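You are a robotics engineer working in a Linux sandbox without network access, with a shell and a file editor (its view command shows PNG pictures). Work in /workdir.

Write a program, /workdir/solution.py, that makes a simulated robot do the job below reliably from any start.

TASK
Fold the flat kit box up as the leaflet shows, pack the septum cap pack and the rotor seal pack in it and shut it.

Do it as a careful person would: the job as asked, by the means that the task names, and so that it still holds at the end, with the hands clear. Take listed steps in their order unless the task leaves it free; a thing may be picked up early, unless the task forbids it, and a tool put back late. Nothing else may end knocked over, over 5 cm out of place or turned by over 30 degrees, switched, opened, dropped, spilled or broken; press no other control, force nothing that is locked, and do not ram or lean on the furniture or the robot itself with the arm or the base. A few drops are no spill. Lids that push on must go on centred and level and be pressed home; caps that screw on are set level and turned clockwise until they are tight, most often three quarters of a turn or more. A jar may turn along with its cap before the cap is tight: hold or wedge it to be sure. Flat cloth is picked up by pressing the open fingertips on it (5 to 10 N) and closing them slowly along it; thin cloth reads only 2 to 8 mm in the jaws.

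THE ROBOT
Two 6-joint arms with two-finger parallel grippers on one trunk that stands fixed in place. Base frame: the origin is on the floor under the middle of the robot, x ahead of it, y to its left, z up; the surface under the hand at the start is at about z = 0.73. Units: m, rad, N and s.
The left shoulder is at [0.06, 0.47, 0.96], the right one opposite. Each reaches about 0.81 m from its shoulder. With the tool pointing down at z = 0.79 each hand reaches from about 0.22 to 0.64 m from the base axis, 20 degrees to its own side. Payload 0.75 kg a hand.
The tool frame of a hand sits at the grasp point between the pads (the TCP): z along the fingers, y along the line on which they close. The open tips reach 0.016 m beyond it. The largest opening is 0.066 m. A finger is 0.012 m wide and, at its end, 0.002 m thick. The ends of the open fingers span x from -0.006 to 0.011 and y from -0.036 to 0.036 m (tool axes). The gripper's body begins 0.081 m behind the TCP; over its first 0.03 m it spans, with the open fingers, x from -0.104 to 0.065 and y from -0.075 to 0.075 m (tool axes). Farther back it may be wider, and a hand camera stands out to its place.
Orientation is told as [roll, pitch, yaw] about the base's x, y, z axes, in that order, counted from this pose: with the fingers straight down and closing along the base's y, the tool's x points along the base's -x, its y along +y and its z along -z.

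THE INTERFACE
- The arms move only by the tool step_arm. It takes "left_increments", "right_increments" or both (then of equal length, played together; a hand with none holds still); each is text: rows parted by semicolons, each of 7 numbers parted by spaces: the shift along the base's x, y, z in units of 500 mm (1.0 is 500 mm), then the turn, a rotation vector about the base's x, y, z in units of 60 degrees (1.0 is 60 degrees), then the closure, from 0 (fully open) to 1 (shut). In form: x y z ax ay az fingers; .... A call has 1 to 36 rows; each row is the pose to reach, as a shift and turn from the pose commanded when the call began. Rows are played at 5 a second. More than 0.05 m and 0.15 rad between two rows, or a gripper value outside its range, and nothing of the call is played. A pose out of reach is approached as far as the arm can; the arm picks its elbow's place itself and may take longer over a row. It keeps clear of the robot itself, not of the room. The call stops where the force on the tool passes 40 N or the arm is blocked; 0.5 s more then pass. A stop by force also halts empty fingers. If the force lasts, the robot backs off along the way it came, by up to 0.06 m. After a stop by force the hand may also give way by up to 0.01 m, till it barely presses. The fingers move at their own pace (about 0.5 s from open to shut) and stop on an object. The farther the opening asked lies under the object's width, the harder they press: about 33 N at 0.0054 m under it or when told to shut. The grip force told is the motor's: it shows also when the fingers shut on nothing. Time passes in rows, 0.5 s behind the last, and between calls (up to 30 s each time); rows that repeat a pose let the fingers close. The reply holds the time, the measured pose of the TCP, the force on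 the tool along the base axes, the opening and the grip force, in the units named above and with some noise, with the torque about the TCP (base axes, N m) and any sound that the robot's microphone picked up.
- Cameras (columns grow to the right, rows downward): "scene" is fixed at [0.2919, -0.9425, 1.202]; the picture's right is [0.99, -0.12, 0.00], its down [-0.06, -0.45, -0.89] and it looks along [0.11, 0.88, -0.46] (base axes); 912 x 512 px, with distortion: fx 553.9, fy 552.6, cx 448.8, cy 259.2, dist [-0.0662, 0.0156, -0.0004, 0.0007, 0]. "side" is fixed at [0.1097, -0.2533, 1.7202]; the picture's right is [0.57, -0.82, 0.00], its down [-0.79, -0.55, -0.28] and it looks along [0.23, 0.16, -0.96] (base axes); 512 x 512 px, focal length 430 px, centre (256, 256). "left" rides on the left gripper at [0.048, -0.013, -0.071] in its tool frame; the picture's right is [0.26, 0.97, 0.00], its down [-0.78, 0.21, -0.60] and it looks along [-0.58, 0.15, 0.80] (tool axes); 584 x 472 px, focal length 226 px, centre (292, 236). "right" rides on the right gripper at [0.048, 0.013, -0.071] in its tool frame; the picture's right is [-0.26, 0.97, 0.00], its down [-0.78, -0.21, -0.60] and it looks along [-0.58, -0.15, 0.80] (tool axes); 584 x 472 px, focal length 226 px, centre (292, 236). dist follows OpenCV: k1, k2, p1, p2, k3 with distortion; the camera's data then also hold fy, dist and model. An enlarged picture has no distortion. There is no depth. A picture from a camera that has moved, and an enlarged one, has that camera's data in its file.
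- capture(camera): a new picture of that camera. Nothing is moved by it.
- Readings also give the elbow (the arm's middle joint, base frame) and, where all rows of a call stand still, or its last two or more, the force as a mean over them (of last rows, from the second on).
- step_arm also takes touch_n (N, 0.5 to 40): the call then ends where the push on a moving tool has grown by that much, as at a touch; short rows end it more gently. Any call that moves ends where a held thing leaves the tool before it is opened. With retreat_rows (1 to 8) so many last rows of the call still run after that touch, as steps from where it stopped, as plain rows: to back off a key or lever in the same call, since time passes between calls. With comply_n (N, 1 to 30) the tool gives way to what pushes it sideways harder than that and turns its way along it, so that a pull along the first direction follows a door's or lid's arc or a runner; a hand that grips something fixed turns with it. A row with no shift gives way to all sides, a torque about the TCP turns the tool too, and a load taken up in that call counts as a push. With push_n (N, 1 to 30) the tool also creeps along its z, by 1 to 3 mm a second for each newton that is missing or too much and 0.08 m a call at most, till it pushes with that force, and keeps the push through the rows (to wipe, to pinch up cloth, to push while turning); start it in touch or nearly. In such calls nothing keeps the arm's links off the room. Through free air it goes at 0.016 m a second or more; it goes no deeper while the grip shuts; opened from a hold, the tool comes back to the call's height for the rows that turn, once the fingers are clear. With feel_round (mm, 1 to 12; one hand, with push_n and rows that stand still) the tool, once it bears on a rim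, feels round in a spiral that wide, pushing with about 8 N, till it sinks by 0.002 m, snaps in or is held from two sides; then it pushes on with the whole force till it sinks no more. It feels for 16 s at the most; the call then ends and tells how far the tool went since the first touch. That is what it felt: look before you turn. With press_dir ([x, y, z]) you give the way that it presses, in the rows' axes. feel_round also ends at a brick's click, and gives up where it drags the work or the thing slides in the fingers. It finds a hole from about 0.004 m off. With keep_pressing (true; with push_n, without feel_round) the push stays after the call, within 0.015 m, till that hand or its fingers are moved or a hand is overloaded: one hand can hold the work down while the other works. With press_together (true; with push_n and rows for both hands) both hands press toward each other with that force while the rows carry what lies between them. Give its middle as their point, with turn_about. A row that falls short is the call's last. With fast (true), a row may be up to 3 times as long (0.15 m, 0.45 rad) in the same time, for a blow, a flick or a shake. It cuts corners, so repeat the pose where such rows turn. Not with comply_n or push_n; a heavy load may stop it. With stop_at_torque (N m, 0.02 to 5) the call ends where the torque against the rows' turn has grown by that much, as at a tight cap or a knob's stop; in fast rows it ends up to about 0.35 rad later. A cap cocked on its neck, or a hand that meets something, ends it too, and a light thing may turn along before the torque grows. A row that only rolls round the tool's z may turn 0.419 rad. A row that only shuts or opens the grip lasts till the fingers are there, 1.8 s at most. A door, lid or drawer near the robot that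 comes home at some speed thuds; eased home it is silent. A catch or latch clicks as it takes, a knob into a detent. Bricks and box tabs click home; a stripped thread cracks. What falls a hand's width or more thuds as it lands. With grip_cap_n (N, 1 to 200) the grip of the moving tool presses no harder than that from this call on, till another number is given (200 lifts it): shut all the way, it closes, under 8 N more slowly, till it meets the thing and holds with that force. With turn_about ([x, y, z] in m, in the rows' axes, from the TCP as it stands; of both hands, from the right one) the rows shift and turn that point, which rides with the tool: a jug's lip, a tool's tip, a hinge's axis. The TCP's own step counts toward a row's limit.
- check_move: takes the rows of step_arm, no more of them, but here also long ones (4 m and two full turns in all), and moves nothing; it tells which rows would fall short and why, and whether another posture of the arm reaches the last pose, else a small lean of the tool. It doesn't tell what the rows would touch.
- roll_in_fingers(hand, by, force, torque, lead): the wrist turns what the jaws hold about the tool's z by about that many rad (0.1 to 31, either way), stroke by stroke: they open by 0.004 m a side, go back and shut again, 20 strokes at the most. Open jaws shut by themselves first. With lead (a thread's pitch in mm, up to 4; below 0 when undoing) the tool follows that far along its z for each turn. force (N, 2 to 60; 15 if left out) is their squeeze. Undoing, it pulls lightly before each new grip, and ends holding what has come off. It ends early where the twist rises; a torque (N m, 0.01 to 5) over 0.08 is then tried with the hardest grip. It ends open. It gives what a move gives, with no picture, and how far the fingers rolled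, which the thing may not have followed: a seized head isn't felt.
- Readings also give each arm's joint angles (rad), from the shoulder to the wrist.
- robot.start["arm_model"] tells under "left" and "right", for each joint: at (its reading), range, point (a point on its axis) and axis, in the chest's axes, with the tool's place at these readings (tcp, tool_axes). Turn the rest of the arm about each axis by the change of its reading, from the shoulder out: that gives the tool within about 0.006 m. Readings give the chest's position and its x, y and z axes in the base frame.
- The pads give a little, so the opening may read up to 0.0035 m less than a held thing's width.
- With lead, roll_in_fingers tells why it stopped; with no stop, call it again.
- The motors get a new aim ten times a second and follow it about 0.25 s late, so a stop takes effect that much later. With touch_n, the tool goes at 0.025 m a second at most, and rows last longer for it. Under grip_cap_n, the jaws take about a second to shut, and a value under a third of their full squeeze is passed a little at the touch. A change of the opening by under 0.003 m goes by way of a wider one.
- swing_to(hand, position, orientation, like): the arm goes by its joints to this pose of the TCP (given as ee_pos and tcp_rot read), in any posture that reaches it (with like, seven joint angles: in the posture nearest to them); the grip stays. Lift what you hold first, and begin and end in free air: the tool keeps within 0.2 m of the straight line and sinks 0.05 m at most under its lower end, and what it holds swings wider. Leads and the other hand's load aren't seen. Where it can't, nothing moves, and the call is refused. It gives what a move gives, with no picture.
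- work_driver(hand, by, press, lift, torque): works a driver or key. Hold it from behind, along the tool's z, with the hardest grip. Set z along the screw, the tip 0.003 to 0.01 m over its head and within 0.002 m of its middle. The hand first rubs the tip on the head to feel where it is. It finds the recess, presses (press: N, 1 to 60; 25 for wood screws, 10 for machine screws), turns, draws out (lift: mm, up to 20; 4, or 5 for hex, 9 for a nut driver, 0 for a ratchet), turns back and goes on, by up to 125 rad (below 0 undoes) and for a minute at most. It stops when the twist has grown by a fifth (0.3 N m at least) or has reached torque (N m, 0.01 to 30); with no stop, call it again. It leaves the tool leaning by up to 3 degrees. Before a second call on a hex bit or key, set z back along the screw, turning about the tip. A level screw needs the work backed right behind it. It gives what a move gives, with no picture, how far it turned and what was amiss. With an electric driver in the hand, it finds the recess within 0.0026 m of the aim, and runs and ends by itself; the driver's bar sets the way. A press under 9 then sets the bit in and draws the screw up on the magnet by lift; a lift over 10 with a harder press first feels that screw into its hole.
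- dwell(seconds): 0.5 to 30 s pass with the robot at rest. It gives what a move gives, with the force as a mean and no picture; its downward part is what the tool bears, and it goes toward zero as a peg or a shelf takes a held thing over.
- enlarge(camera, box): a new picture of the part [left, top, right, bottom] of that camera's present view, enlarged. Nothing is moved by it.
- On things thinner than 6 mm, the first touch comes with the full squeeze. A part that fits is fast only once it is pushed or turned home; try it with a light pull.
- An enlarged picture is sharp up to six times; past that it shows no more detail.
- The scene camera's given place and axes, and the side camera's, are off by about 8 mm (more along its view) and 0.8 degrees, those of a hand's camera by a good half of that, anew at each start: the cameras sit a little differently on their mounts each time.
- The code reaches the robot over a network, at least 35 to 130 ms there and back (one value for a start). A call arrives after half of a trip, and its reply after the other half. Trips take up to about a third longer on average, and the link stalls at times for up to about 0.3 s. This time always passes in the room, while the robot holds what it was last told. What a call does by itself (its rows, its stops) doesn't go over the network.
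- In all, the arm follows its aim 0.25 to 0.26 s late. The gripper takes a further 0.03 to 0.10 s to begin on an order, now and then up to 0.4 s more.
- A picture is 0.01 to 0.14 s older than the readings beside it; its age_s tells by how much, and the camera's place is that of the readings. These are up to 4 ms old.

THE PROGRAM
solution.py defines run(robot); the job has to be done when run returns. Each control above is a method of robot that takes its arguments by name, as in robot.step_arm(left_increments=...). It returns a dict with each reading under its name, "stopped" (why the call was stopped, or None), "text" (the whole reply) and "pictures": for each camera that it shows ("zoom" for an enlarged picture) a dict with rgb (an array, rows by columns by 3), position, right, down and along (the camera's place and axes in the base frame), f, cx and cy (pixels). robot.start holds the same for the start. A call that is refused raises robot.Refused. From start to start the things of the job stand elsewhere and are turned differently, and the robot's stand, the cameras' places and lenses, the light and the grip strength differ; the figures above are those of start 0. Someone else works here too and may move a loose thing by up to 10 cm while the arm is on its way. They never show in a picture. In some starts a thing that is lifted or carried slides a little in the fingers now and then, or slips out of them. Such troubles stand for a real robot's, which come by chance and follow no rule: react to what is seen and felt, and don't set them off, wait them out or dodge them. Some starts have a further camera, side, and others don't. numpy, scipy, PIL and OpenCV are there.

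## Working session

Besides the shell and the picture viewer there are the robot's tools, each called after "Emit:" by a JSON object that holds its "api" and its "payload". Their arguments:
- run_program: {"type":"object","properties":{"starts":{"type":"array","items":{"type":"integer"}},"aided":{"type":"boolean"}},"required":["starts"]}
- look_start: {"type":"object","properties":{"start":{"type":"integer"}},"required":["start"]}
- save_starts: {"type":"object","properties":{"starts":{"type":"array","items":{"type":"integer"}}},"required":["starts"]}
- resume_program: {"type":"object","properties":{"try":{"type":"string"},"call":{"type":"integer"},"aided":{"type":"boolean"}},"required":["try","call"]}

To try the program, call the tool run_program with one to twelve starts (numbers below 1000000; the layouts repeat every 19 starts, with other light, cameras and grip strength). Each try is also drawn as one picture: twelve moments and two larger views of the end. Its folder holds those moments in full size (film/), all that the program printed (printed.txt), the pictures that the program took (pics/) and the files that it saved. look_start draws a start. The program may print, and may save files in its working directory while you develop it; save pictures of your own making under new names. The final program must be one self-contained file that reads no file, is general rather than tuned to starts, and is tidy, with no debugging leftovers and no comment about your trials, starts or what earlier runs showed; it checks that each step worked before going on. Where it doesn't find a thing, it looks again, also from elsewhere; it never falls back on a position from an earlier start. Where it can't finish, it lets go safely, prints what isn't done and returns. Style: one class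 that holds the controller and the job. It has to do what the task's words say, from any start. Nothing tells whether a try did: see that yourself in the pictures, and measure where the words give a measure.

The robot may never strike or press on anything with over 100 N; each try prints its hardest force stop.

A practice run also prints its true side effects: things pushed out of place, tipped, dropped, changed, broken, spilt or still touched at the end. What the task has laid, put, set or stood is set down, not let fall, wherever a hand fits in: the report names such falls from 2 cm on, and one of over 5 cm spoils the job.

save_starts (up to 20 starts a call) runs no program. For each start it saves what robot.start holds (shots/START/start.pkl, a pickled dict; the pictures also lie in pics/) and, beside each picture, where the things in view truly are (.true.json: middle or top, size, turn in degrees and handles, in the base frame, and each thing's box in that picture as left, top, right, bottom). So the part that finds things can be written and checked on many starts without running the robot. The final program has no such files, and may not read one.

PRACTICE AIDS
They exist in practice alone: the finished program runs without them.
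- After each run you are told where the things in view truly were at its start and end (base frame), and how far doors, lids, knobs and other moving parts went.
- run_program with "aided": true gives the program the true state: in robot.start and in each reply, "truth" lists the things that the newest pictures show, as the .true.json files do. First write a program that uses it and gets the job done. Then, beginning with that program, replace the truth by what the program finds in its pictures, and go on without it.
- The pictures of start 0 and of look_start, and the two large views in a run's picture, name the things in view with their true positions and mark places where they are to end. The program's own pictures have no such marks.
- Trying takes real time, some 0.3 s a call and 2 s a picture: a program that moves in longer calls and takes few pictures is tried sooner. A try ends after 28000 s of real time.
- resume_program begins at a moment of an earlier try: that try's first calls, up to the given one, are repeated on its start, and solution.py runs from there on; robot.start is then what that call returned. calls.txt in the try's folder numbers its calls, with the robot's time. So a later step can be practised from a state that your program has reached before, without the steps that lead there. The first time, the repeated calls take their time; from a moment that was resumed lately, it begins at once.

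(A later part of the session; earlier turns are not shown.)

Emit:
{"api": "run_program", "payload": {"starts": [1,2,3,6,8,10], "aided": true}}

```text
start 1: the program crashed; ended at 45 s after 22 calls; force stops 0; side effects: none; picture: runs/051_start1/film.png
truly, at the start (base frame, m): flat kit box middle [0.268, -0.072, 0.731], turned -156.0 degrees; septum cap pack middle [0.282, 0.207, 0.742], turned -74.0 degrees; flat kit box inside top [0.269, -0.073, 0.733], turned -156.0 degrees; rotor seal pack middle [0.413, 0.157, 0.741], turned -144.0 degrees; flat kit box left side middle [0.365, -0.03, 0.731], turned to -0.0 degrees (shut 90.0, open 0.0); flat kit box left back ear middle [0.403, -0.117, 0.731], turned to 0.0 degrees (shut 90.0, open 0.0); flat kit box back wall middle [0.307, -0.16, 0.731], turned to -0.0 degrees (shut 90.0, open 0.0); flat kit box left front ear middle [0.326, 0.06, 0.731], turned to -0.0 degrees (shut 90.0, open 0.0); flat kit box front wall middle [0.23, 0.016, 0.731], turned to -0.0 degrees (shut 90.0, open 0.0); flat kit box left lid wing middle [0.431, -0.207, 0.731], turned to 0.0 degrees (shut 90.0, open 0.0); flat kit box wall top middle [0.219, 0.041, 0.731], turned to -0.0 degrees (shut 90.0, open 0.0); flat kit box lid middle [0.343, -0.243, 0.731], turned to 0.0 degrees (shut 90.0, open 0.0); flat kit box right side middle [0.172, -0.114, 0.731], turned to 0.0 degrees (shut 90.0, open 0.0); flat kit box right back ear middle [0.21, -0.201, 0.731], turned to 0.0 degrees (shut 90.0, open 0.0); flat kit box inner wall middle [0.208, 0.066, 0.731], turned to 0.0 degrees (shut 90.0, open 0.0); flat kit box right front ear middle [0.133, -0.025, 0.731], turned to -0.0 degrees (shut 90.0, open 0.0)
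truly, at the end (base frame, m): flat kit box middle [0.268, -0.072, 0.731], turned -156.0 degrees; septum cap pack middle [0.282, 0.207, 0.742], turned -74.0 degrees; flat kit box inside top [0.269, -0.073, 0.733], turned -156.0 degrees; rotor seal pack middle [0.413, 0.157, 0.741], turned -144.0 degrees; flat kit box front wall middle [0.23, 0.016, 0.731], turned to -0.0 degrees (shut 90.0, open 0.0); flat kit box wall top middle [0.219, 0.041, 0.731], turned to -0.0 degrees (shut 90.0, open 0.0); flat kit box inner wall middle [0.208, 0.066, 0.731], turned to 0.0 degrees (shut 90.0, open 0.0); flat kit box right front ear middle [0.133, -0.025, 0.731], turned to -0.0 degrees (shut 90.0, open 0.0); flat kit box left front ear middle [0.326, 0.06, 0.731], turned to -0.0 degrees (shut 90.0, open 0.0); flat kit box right side middle [0.172, -0.114, 0.731], turned to 0.0 degrees (shut 90.0, open 0.0); flat kit box left side middle [0.365, -0.03, 0.731], turned to -0.0 degrees (shut 90.0, open 0.0); flat kit box back wall middle [0.307, -0.16, 0.731], turned to -0.0 degrees (shut 90.0, open 0.0); flat kit box lid flap middle [0.377, -0.321, 0.731], turned to 0.0 degrees (shut 90.0, open 0.0); flat kit box lid middle [0.343, -0.243, 0.731], turned to 0.0 degrees (shut 90.0, open 0.0); flat kit box right lid wing middle [0.257, -0.283, 0.731], turned to 0.0 degrees (shut 90.0, open 0.0); flat kit box right back ear middle [0.21, -0.201, 0.731], turned to 0.0 degrees (shut 90.0, open 0.0)
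truly, parts that move: flat kit box left side turns from 90 (shut) to 0 (open) degrees: -0 at the start, -0 to -0 on the way, -0 at the end; flat kit box left back ear turns from 90 (shut) to 0 (open) degrees: 0 at the start, 0 to 0 on the way, 0 at the end; flat kit box back wall turns from 90 (shut) to 0 (open) degrees: -0 at the start, -0 to -0 on the way, -0 at the end; flat kit box left front ear turns from 90 (shut) to 0 (open) degrees: -0 at the start, -0 to -0 on the way, -0 at the end; flat kit box front wall turns from 90 (shut) to 0 (open) degrees: -0 at the start, -0 to -0 on the way, -0 at the end; flat kit box left lid wing turns from 90 (shut) to 0 (open) degrees: 0 at the start, 0 to 0 on the way, 0 at the end; flat kit box wall top turns from 90 (shut) to 0 (open) degrees: -0 at the start, -0 to -0 on the way, -0 at the end; flat kit box lid turns from 90 (shut) to 0 (open) degrees: 0 at the start, 0 to 0 on the way, 0 at the end
Traceback (most recent call last):
  File "solution.py", line 4, in run
    def run(robot): Aided(robot).job(tries=6,go_on=True)
                    ~~~~~~~~~~~~~~~~^^^^^^^^^^^^^^^^^^^^
  File "/workdir/dev/aid.py", line 111, in job
    s.survey(); on=not first
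    ~~~~~~~~^^
  File "/workdir/dev/aid.py", line 88, in survey
    if not s.local: s.calibrate()
                    ~~~~~~~~~~~^^
  File "/workdir/dev/aid.py", line 101, in calibrate
    s.move(h,*s.route(h,w,55)); s.fresh={}; pic=s.robot.capture(camera=h)['pictures'][h]; p,R=s.tcp(h); d=dict(h=h,q=s.joints(h),p=(p+TABLE)/1000,R=R,c=pic['position'])
    ~~~~~~^^^^^^^^^^^^^^^^^^^^
  File "core", line 307, in move
  File "/workdir/dev/aid.py", line 48, in play
    try: return super().play(paths,**o)
                ~~~~~~~~~~~~^^^^^^^^^^^
  File "core", line 303, in play
RuntimeError: out of reach

start 2: the program ran to its end; ended at 1186 s after 741 calls; force stops 10, the hardest at 44 N; side effects: none; picture: runs/051_start2/film.png
truly, at the start (base frame, m): flat kit box middle [0.344, -0.124, 0.731], turned -174.0 degrees; septum cap pack middle [0.287, 0.228, 0.742], turned -24.0 degrees; flat kit box inside top [0.344, -0.126, 0.733], turned -174.0 degrees; rotor seal pack middle [0.401, 0.102, 0.741], turned 4.0 degrees; flat kit box left side middle [0.449, -0.114, 0.731], turned to -0.0 degrees (shut 90.0, open 0.0); flat kit box back wall middle [0.353, -0.22, 0.731], turned to -0.0 degrees (shut 90.0, open 0.0); flat kit box left back ear middle [0.458, -0.208, 0.731], turned to 0.0 degrees (shut 90.0, open 0.0); flat kit box front wall middle [0.334, -0.029, 0.731], turned to -0.0 degrees (shut 90.0, open 0.0); flat kit box left front ear middle [0.439, -0.017, 0.731], turned to -0.0 degrees (shut 90.0, open 0.0); flat kit box right side middle [0.239, -0.135, 0.731], turned to -0.0 degrees (shut 90.0, open 0.0); flat kit box wall top middle [0.331, -0.002, 0.731], turned to -0.0 degrees (shut 90.0, open 0.0); flat kit box right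 back ear middle [0.248, -0.23, 0.731], turned to 0.0 degrees (shut 90.0, open 0.0); flat kit box lid middle [0.363, -0.31, 0.731], turned to 0.0 degrees (shut 90.0, open 0.0); flat kit box left lid wing middle [0.458, -0.303, 0.731], turned to 0.0 degrees (shut 90.0, open 0.0); flat kit box inner wall middle [0.328, 0.025, 0.731], turned to 0.0 degrees (shut 90.0, open 0.0); leaflet middle [0.646, -0.232, 0.863], turned -81.0 degrees
truly, at the end (base frame, m): flat kit box middle [0.392, 0.036, 0.731], turned -171.0 degrees; septum cap pack middle [0.418, 0.026, 0.745], turned -90.0 degrees; flat kit box inside top [0.392, 0.034, 0.733], turned -171.0 degrees; rotor seal pack middle [0.357, 0.031, 0.744], turned -82.0 degrees; flat kit box inner wall middle [0.371, 0.169, 0.77], turned to 35.4 degrees (shut 90.0, open 0.0); flat kit box wall top middle [0.373, 0.155, 0.748], turned to 7.0 degrees (shut 90.0, open 0.0); flat kit box right back ear middle [0.34, -0.047, 0.762], turned to 77.9 degrees (shut 90.0, open 0.0); flat kit box left back ear middle [0.469, -0.027, 0.764], turned to 77.5 degrees (shut 90.0, open 0.0); flat kit box back wall middle [0.406, -0.059, 0.732], turned to 0.2 degrees (shut 90.0, open 0.0); flat kit box front wall middle [0.377, 0.129, 0.739], turned to 17.8 degrees (shut 90.0, open 0.0); flat kit box left front ear middle [0.445, 0.126, 0.764], turned to 64.3 degrees (shut 90.0, open 0.0); flat kit box right front ear middle [0.32, 0.1, 0.763], turned to 78.4 degrees (shut 90.0, open 0.0); flat kit box lid middle [0.42, -0.148, 0.732], turned to -0.2 degrees (shut 90.0, open 0.0); flat kit box left lid wing middle [0.496, -0.14, 0.75], turned to 90.5 degrees (shut 90.0, open 0.0); flat kit box right lid wing middle [0.327, -0.166,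 0.737], turned to 19.1 degrees (shut 90.0, open 0.0); flat kit box right side middle [0.304, 0.022, 0.755], turned to 72.5 degrees (shut 90.0, open 0.0)
truly, parts that move: flat kit box left side turns from 90 (shut) to 0 (open) degrees: -0 at the start, -0 to 134.8 on the way, 66.9 at the end; flat kit box back wall turns from 90 (shut) to 0 (open) degrees: -0 at the start, -1.2 to 4.5 on the way, 0.2 at the end; flat kit box left back ear turns from 90 (shut) to 0 (open) degrees: 0 at the start, -1.3 to 148.5 on the way, 77.5 at the end; flat kit box front wall turns from 90 (shut) to 0 (open) degrees: -0 at the start, -0.3 to 96.5 on the way, 17.8 at the end; flat kit box left front ear turns from 90 (shut) to 0 (open) degrees: -0 at the start, -1.3 to 153.6 on the way, 64.3 at the end; flat kit box right side turns from 90 (shut) to 0 (open) degrees: -0 at the start, -0 to 134.6 on the way, 72.5 at the end; flat kit box wall top turns from 90 (shut) to 0 (open) degrees: -0 at the start, -0.4 to 19.9 on the way, 7 at the end; flat kit box right back ear turns from 90 (shut) to 0 (open) degrees: 0 at the start, -0.9 to 149.6 on the way, 77.9 at the end

start 3: the program ran to its end; ended at 1261 s after 693 calls; force stops 7, the hardest at 40 N; side effects: kit caps on the floor; picture: runs/051_start3/film.png
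truly, at the start (base frame, m): flat kit box middle [0.435, -0.11, 0.731], turned -158.0 degrees; septum cap pack middle [0.421, 0.172, 0.742], turned -133.0 degrees; flat kit box inside top [0.436, -0.112, 0.733], turned -158.0 degrees; rotor seal pack middle [0.609, 0.12, 0.741], turned -55.0 degrees; flat kit box inner wall middle [0.379, 0.029, 0.731], turned to 0.0 degrees (shut 90.0, open 0.0); flat kit box right side middle [0.338, -0.15, 0.731], turned to -0.0 degrees (shut 90.0, open 0.0); flat kit box wall top middle [0.389, 0.004, 0.731], turned to -0.0 degrees (shut 90.0, open 0.0); flat kit box right front ear middle [0.301, -0.059, 0.731], turned to -0.0 degrees (shut 90.0, open 0.0); flat kit box right back ear middle [0.374, -0.238, 0.731], turned to 0.0 degrees (shut 90.0, open 0.0); flat kit box left front ear middle [0.497, 0.02, 0.731], turned to -0.0 degrees (shut 90.0, open 0.0); flat kit box front wall middle [0.399, -0.021, 0.731], turned to -0.0 degrees (shut 90.0, open 0.0); flat kit box back wall middle [0.471, -0.199, 0.731], turned to -0.0 degrees (shut 90.0, open 0.0); flat kit box right lid wing middle [0.419, -0.321, 0.731], turned to 0.0 degrees (shut 90.0, open 0.0); flat kit box lid middle [0.506, -0.283, 0.731], turned to -0.0 degrees (shut 90.0, open 0.0); flat kit box left side middle [0.533, -0.07, 0.731], turned to -0.0 degrees (shut 90.0, open 0.0); flat kit box left back ear middle [0.569, -0.158, 0.731], turned to 0.0 degrees (shut 90.0, open 0.0)
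truly, at the end (base frame, m): flat kit box middle [0.425, 0.193, 0.732], turned 149.0 degrees; flat kit box inside top [0.424, 0.192, 0.733], turned 149.0 degrees; rotor seal pack middle [0.399, 0.214, 0.744], turned -121.0 degrees; flat kit box inner wall middle [0.489, 0.3, 0.769], turned to 70.8 degrees (shut 90.0, open 0.0); flat kit box lid middle [0.334, 0.041, 0.765], turned to 30.2 degrees (shut 90.0, open 0.0); flat kit box lid flap middle [0.311, 0.001, 0.814], turned to 94.9 degrees (shut 90.0, open 0.0); flat kit box right lid wing middle [0.271, 0.086, 0.782], turned to 89.0 degrees (shut 90.0, open 0.0); flat kit box wall top middle [0.487, 0.298, 0.744], turned to 6.2 degrees (shut 90.0, open 0.0); flat kit box right back ear middle [0.332, 0.162, 0.762], turned to 77.6 degrees (shut 90.0, open 0.0); flat kit box left back ear middle [0.442, 0.087, 0.762], turned to 58.8 degrees (shut 90.0, open 0.0); flat kit box left lid wing middle [0.407, 0.005, 0.782], turned to 77.1 degrees (shut 90.0, open 0.0); flat kit box back wall middle [0.376, 0.111, 0.732], turned to -0.0 degrees (shut 90.0, open 0.0); flat kit box front wall middle [0.474, 0.275, 0.737], turned to 14.0 degrees (shut 90.0, open 0.0); flat kit box left front ear middle [0.524, 0.23, 0.763], turned to 61.9 degrees (shut 90.0, open 0.0); flat kit box right front ear middle [0.41, 0.288, 0.763], turned to 78.5 degrees (shut 90.0, open 0.0); flat kit box right side middle [0.349, 0.239, 0.755], turned to 72.5 degrees (shut 90.0, open 0.0)
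truly, parts that move: flat kit box inner wall turns from 90 (shut) to 0 (open) degrees: 0 at the start, 0 to 122.1 on the way, 70.8 at the end; flat kit box right side turns from 90 (shut) to 0 (open) degrees: -0 at the start, -0 to 135.5 on the way, 72.5 at the end; flat kit box wall top turns from 90 (shut) to 0 (open) degrees: -0 at the start, -0.3 to 18.1 on the way, 6.2 at the end; flat kit box right front ear turns from 90 (shut) to 0 (open) degrees: -0 at the start, -2.6 to 151.6 on the way, 78.5 at the end; flat kit box right back ear turns from 90 (shut) to 0 (open) degrees: 0 at the start, -2.6 to 148.4 on the way, 77.6 at the end; flat kit box left front ear turns from 90 (shut) to 0 (open) degrees: -0 at the start, -1.4 to 150.7 on the way, 61.9 at the end; flat kit box front wall turns from 90 (shut) to 0 (open) degrees: -0 at the start, -0.2 to 97.9 on the way, 14 at the end; flat kit box back wall turns from 90 (shut) to 0 (open) degrees: -0 at the start, -1.3 to 10.9 on the way, -0 at the end

start 6: the program ran to its end; ended at 1427 s after 846 calls; force stops 11, the hardest at 48 N; side effects: kit caps on the floor; picture: runs/051_start6/film.png
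truly, at the start (base frame, m): flat kit box middle [0.45, -0.219, 0.731], turned -172.0 degrees; septum cap pack middle [0.371, 0.101, 0.742], turned 8.0 degrees; flat kit box inside top [0.45, -0.221, 0.733], turned -172.0 degrees; rotor seal pack middle [0.567, 0.024, 0.741], turned 174.0 degrees; flat kit box back wall middle [0.463, -0.314, 0.731], turned to -0.0 degrees (shut 90.0, open 0.0); flat kit box lid middle [0.476, -0.403, 0.731], turned to -0.0 degrees (shut 90.0, open 0.0); flat kit box right back ear middle [0.359, -0.328, 0.731], turned to 0.0 degrees (shut 90.0, open 0.0); flat kit box left back ear middle [0.568, -0.298, 0.731], turned to 0.0 degrees (shut 90.0, open 0.0); flat kit box right lid wing middle [0.382, -0.42, 0.731], turned to 0.0 degrees (shut 90.0, open 0.0); flat kit box left lid wing middle [0.571, -0.393, 0.731], turned to 0.0 degrees (shut 90.0, open 0.0); flat kit box right side middle [0.345, -0.234, 0.731], turned to -0.0 degrees (shut 90.0, open 0.0); flat kit box left side middle [0.554, -0.204, 0.731], turned to -0.0 degrees (shut 90.0, open 0.0); flat kit box inner wall middle [0.429, -0.07, 0.731], turned to 0.0 degrees (shut 90.0, open 0.0); flat kit box lid flap middle [0.488, -0.489, 0.731], turned to 0.0 degrees (shut 90.0, open 0.0); leaflet middle [0.734, -0.268, 0.863], turned -75.0 degrees; flat kit box front wall middle [0.436, -0.124, 0.731], turned to -0.0 degrees (shut 90.0, open 0.0)
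truly, at the end (base frame, m): flat kit box middle [0.403, 0.252, 0.731], turned 165.0 degrees; septum cap pack middle [0.405, 0.24, 0.012], turned 114.0 degrees; flat kit box inside top [0.403, 0.251, 0.733], turned 165.0 degrees; rotor seal pack middle [0.373, 0.26, 0.744], turned -106.0 degrees; flat kit box inner wall middle [0.434, 0.366, 0.794], turned to 21.8 degrees (shut 90.0, open 0.0); flat kit box wall top middle [0.431, 0.355, 0.769], turned to 0.8 degrees (shut 90.0, open 0.0); flat kit box lid middle [0.356, 0.077, 0.756], turned to 21.5 degrees (shut 90.0, open 0.0); flat kit box right back ear middle [0.321, 0.198, 0.763], turned to 77.1 degrees (shut 90.0, open 0.0); flat kit box right lid wing middle [0.282, 0.101, 0.774], turned to 89.3 degrees (shut 90.0, open 0.0); flat kit box lid flap middle [0.342, 0.026, 0.798], turned to 94.9 degrees (shut 90.0, open 0.0); flat kit box left back ear middle [0.456, 0.158, 0.766], turned to 70.5 degrees (shut 90.0, open 0.0); flat kit box left lid wing middle [0.43, 0.061, 0.774], turned to 94.9 degrees (shut 90.0, open 0.0); flat kit box front wall middle [0.426, 0.337, 0.749], turned to 46.7 degrees (shut 90.0, open 0.0); flat kit box back wall middle [0.378, 0.16, 0.732], turned to -0.1 degrees (shut 90.0, open 0.0); flat kit box right front ear middle [0.361, 0.34, 0.764], turned to 78.1 degrees (shut 90.0, open 0.0); flat kit box left front ear middle [0.495, 0.309, 0.767], turned to 67.7 degrees (shut 90.0, open 0.0)
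truly, parts that move: flat kit box back wall turns from 90 (shut) to 0 (open) degrees: -0 at the start, -2.2 to 11.6 on the way, -0.1 at the end; flat kit box lid turns from 90 (shut) to 0 (open) degrees: -0 at the start, -0.4 to 62.8 on the way, 21.5 at the end; flat kit box right back ear turns from 90 (shut) to 0 (open) degrees: 0 at the start, -3 to 149 on the way, 77.1 at the end; flat kit box left back ear turns from 90 (shut) to 0 (open) degrees: 0 at the start, -3.1 to 150.1 on the way, 70.5 at the end; flat kit box right lid wing turns from 90 (shut) to 0 (open) degrees: 0 at the start, 0 to 172 on the way, 89.3 at the end; flat kit box left lid wing turns from 90 (shut) to 0 (open) degrees: 0 at the start, -0.5 to 172 on the way, 94.9 at the end; flat kit box right side turns from 90 (shut) to 0 (open) degrees: -0 at the start, -0 to 135.8 on the way, 69 at the end; flat kit box left side turns from 90 (shut) to 0 (open) degrees: -0 at the start, -0 to 136.4 on the way, 53.8 at the end

start 8: the program crashed; ended at 76 s after 36 calls; force stops 0; side effects: none; picture: runs/051_start8/film.png
truly, at the start (base frame, m): flat kit box middle [0.406, -0.063, 0.731], turned 140.0 degrees; septum cap pack middle [0.445, 0.341, 0.742], turned 94.0 degrees; flat kit box inside top [0.405, -0.064, 0.733], turned 140.0 degrees; rotor seal pack middle [0.517, 0.163, 0.741], turned 29.0 degrees; flat kit box right back ear middle [0.264, -0.068, 0.731], turned to 0.0 degrees (shut 90.0, open 0.0); flat kit box right side middle [0.325, 0.005, 0.731], turned to 0.0 degrees (shut 90.0, open 0.0); flat kit box back wall middle [0.345, -0.136, 0.731], turned to -0.0 degrees (shut 90.0, open 0.0); flat kit box right front ear middle [0.388, 0.079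, 0.731], turned to -0.0 degrees (shut 90.0, open 0.0); flat kit box right lid wing middle [0.212, -0.147, 0.731], turned to 0.0 degrees (shut 90.0, open 0.0); flat kit box lid middle [0.286, -0.206, 0.731], turned to -0.0 degrees (shut 90.0, open 0.0); flat kit box front wall middle [0.468, 0.01, 0.731], turned to -0.0 degrees (shut 90.0, open 0.0); flat kit box inner wall middle [0.503, 0.052, 0.731], turned to 0.0 degrees (shut 90.0, open 0.0); flat kit box wall top middle [0.485, 0.031, 0.731], turned to -0.0 degrees (shut 90.0, open 0.0); flat kit box left back ear middle [0.426, -0.204, 0.731], turned to 0.0 degrees (shut 90.0, open 0.0); flat kit box left side middle [0.487, -0.131, 0.731], turned to -0.0 degrees (shut 90.0, open 0.0); flat kit box lid flap middle [0.231, -0.271, 0.731], turned to 0.0 degrees (shut 90.0, open 0.0)
truly, at the end (base frame, m): flat kit box middle [0.406, -0.063, 0.731], turned 140.0 degrees; septum cap pack middle [0.445, 0.341, 0.742], turned 94.0 degrees; flat kit box inside top [0.405, -0.064, 0.733], turned 140.0 degrees; rotor seal pack middle [0.517, 0.163, 0.741], turned 29.0 degrees; flat kit box left lid wing middle [0.357, -0.269, 0.731], turned to 0.0 degrees (shut 90.0, open 0.0); flat kit box lid middle [0.286, -0.206, 0.731], turned to -0.0 degrees (shut 90.0, open 0.0); flat kit box lid flap middle [0.231, -0.271, 0.731], turned to 0.0 degrees (shut 90.0, open 0.0); flat kit box left back ear middle [0.426, -0.204, 0.731], turned to 0.0 degrees (shut 90.0, open 0.0); flat kit box back wall middle [0.345, -0.136, 0.731], turned to -0.0 degrees (shut 90.0, open 0.0); flat kit box right lid wing middle [0.212, -0.147, 0.731], turned to 0.0 degrees (shut 90.0, open 0.0); flat kit box right front ear middle [0.388,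 0.079, 0.731], turned to -0.0 degrees (shut 90.0, open 0.0); flat kit box left side middle [0.487, -0.131, 0.731], turned to -0.0 degrees (shut 90.0, open 0.0); flat kit box right back ear middle [0.264, -0.068, 0.731], turned to 0.0 degrees (shut 90.0, open 0.0); leaflet middle [0.655, -0.226, 0.863], turned -96.0 degrees; flat kit box right side middle [0.325, 0.005, 0.731], turned to 0.0 degrees (shut 90.0, open 0.0); flat kit box inner wall middle [0.503, 0.052, 0.731], turned to 0.0 degrees (shut 90.0, open 0.0)
truly, parts that move: flat kit box right back ear turns from 90 (shut) to 0 (open) degrees: 0 at the start, 0 to 0 on the way, 0 at the end; flat kit box right side turns from 90 (shut) to 0 (open) degrees: 0 at the start, 0 to 0 on the way, 0 at the end; flat kit box back wall turns from 90 (shut) to 0 (open) degrees: -0 at the start, -0 to -0 on the way, -0 at the end; flat kit box right front ear turns from 90 (shut) to 0 (open) degrees: -0 at the start, -0 to -0 on the way, -0 at the end; flat kit box right lid wing turns from 90 (shut) to 0 (open) degrees: 0 at the start, 0 to 0 on the way, 0 at the end; flat kit box lid turns from 90 (shut) to 0 (open) degrees: -0 at the start, -0 to -0 on the way, -0 at the end; flat kit box front wall turns from 90 (shut) to 0 (open) degrees: -0 at the start, -0 to -0 on the way, -0 at the end; flat kit box inner wall turns from 90 (shut) to 0 (open) degrees: 0 at the start, 0 to 0 on the way, 0 at the end
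Traceback (most recent call last):
  File "solution.py", line 4, in run
    def run(robot): Aided(robot).job(tries=6,go_on=True)
                    ~~~~~~~~~~~~~~~~^^^^^^^^^^^^^^^^^^^^
  File "/workdir/dev/aid.py", line 111, in job
    s.survey(); on=not first
    ~~~~~~~~^^
  File "/workdir/dev/aid.py", line 89, in survey
    s.tag='survey'; s.look()
                    ~~~~~~^^
  File "/workdir/dev/aid.py", line 75, in look
    s.position(); pics={}; s.fresh={}
    ~~~~~~~~~~^^
  File "/workdir/dev/aid.py", line 72, in position
    ways[h]=s.route(h,s.hover(h,y),90)
                      ~~~~~~~^^^^^
  File "core", line 380, in hover
  File "core", line 374, in leaning
RuntimeError: out of reach

start 10: the program ran to its end; ended at 984 s after 577 calls; force stops 6, the hardest at 42 N; side effects: none; picture: runs/051_start10/film.png
truly, at the start (base frame, m): flat kit box middle [0.459, -0.098, 0.731], turned -159.0 degrees; septum cap pack middle [0.424, 0.173, 0.742], turned -160.0 degrees; flat kit box inside top [0.46, -0.1, 0.733], turned -159.0 degrees; rotor seal pack middle [0.634, 0.172, 0.741], turned -68.0 degrees; flat kit box right side middle [0.361, -0.136, 0.731], turned to -0.0 degrees (shut 90.0, open 0.0); flat kit box right front ear middle [0.326, -0.045, 0.731], turned to -0.0 degrees (shut 90.0, open 0.0); flat kit box right back ear middle [0.395, -0.225, 0.731], turned to 0.0 degrees (shut 90.0, open 0.0); flat kit box front wall middle [0.425, -0.009, 0.731], turned to -0.0 degrees (shut 90.0, open 0.0); flat kit box wall top middle [0.415, 0.016, 0.731], turned to -0.0 degrees (shut 90.0, open 0.0); flat kit box back wall middle [0.494, -0.188, 0.731], turned to -0.0 degrees (shut 90.0, open 0.0); flat kit box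 inner wall middle [0.405, 0.042, 0.731], turned to 0.0 degrees (shut 90.0, open 0.0); flat kit box right lid wing middle [0.439, -0.309, 0.731], turned to 0.0 degrees (shut 90.0, open 0.0); flat kit box lid middle [0.526, -0.272, 0.731], turned to -0.0 degrees (shut 90.0, open 0.0); flat kit box left side middle [0.558, -0.06, 0.731], turned to -0.0 degrees (shut 90.0, open 0.0); flat kit box left front ear middle [0.523, 0.03, 0.731], turned to -0.0 degrees (shut 90.0, open 0.0); flat kit box left back ear middle [0.592, -0.149, 0.731], turned to 0.0 degrees (shut 90.0, open 0.0)
truly, at the end (base frame, m): flat kit box middle [0.401, 0.275, 0.731], turned 156.0 degrees; septum cap pack middle [0.448, 0.276, 0.745], turned -134.0 degrees; flat kit box inside top [0.401, 0.274, 0.733], turned 156.0 degrees; rotor seal pack middle [0.371, 0.287, 0.744], turned -114.0 degrees; flat kit box right front ear middle [0.375, 0.368, 0.763], turned to 78.5 degrees (shut 90.0, open 0.0); flat kit box right side middle [0.32, 0.312, 0.755], turned to 72.3 degrees (shut 90.0, open 0.0); flat kit box inner wall middle [0.449, 0.381, 0.79], turned to 37.9 degrees (shut 90.0, open 0.0); flat kit box wall top middle [0.447, 0.377, 0.764], turned to 6.6 degrees (shut 90.0, open 0.0); flat kit box right lid wing middle [0.282, 0.21, 0.834], turned to 73.8 degrees (shut 90.0, open 0.0); flat kit box right back ear middle [0.313, 0.234, 0.762], turned to 79.4 degrees (shut 90.0, open 0.0); flat kit box front wall middle [0.438, 0.358, 0.747], turned to 39.3 degrees (shut 90.0, open 0.0); flat kit box left front ear middle [0.49, 0.322, 0.762], turned to 69.4 degrees (shut 90.0, open 0.0); flat kit box lid middle [0.351, 0.162, 0.827], turned to 36.6 degrees (shut 90.0, open 0.0); flat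 kit box lid flap middle [0.349, 0.159, 0.907], turned to 50.2 degrees (shut 90.0, open 0.0); flat kit box back wall middle [0.365, 0.193, 0.747], turned to 39.9 degrees (shut 90.0, open 0.0); flat kit box left side middle [0.482, 0.239, 0.755], turned to 74.6 degrees (shut 90.0, open 0.0)
truly, parts that move: flat kit box right side turns from 90 (shut) to 0 (open) degrees: -0 at the start, -0 to 134.3 on the way, 72.3 at the end; flat kit box right front ear turns from 90 (shut) to 0 (open) degrees: -0 at the start, -0.4 to 151.6 on the way, 78.5 at the end; flat kit box right back ear turns from 90 (shut) to 0 (open) degrees: 0 at the start, -0.3 to 152.2 on the way, 79.4 at the end; flat kit box front wall turns from 90 (shut) to 0 (open) degrees: -0 at the start, -0.2 to 95.2 on the way, 39.3 at the end; flat kit box wall top turns from 90 (shut) to 0 (open) degrees: -0 at the start, -0.4 to 18.7 on the way, 6.6 at the end; flat kit box back wall turns from 90 (shut) to 0 (open) degrees: -0 at the start, -0.9 to 87.8 on the way, 39.9 at the end; flat kit box inner wall turns from 90 (shut) to 0 (open) degrees: 0 at the start, 0 to 71.8 on the way, 37.9 at the end; flat kit box right lid wing turns from 90 (shut) to 0 (open) degrees: 0 at the start, 0 to 168.3 on the way, 73.8 at the end
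```

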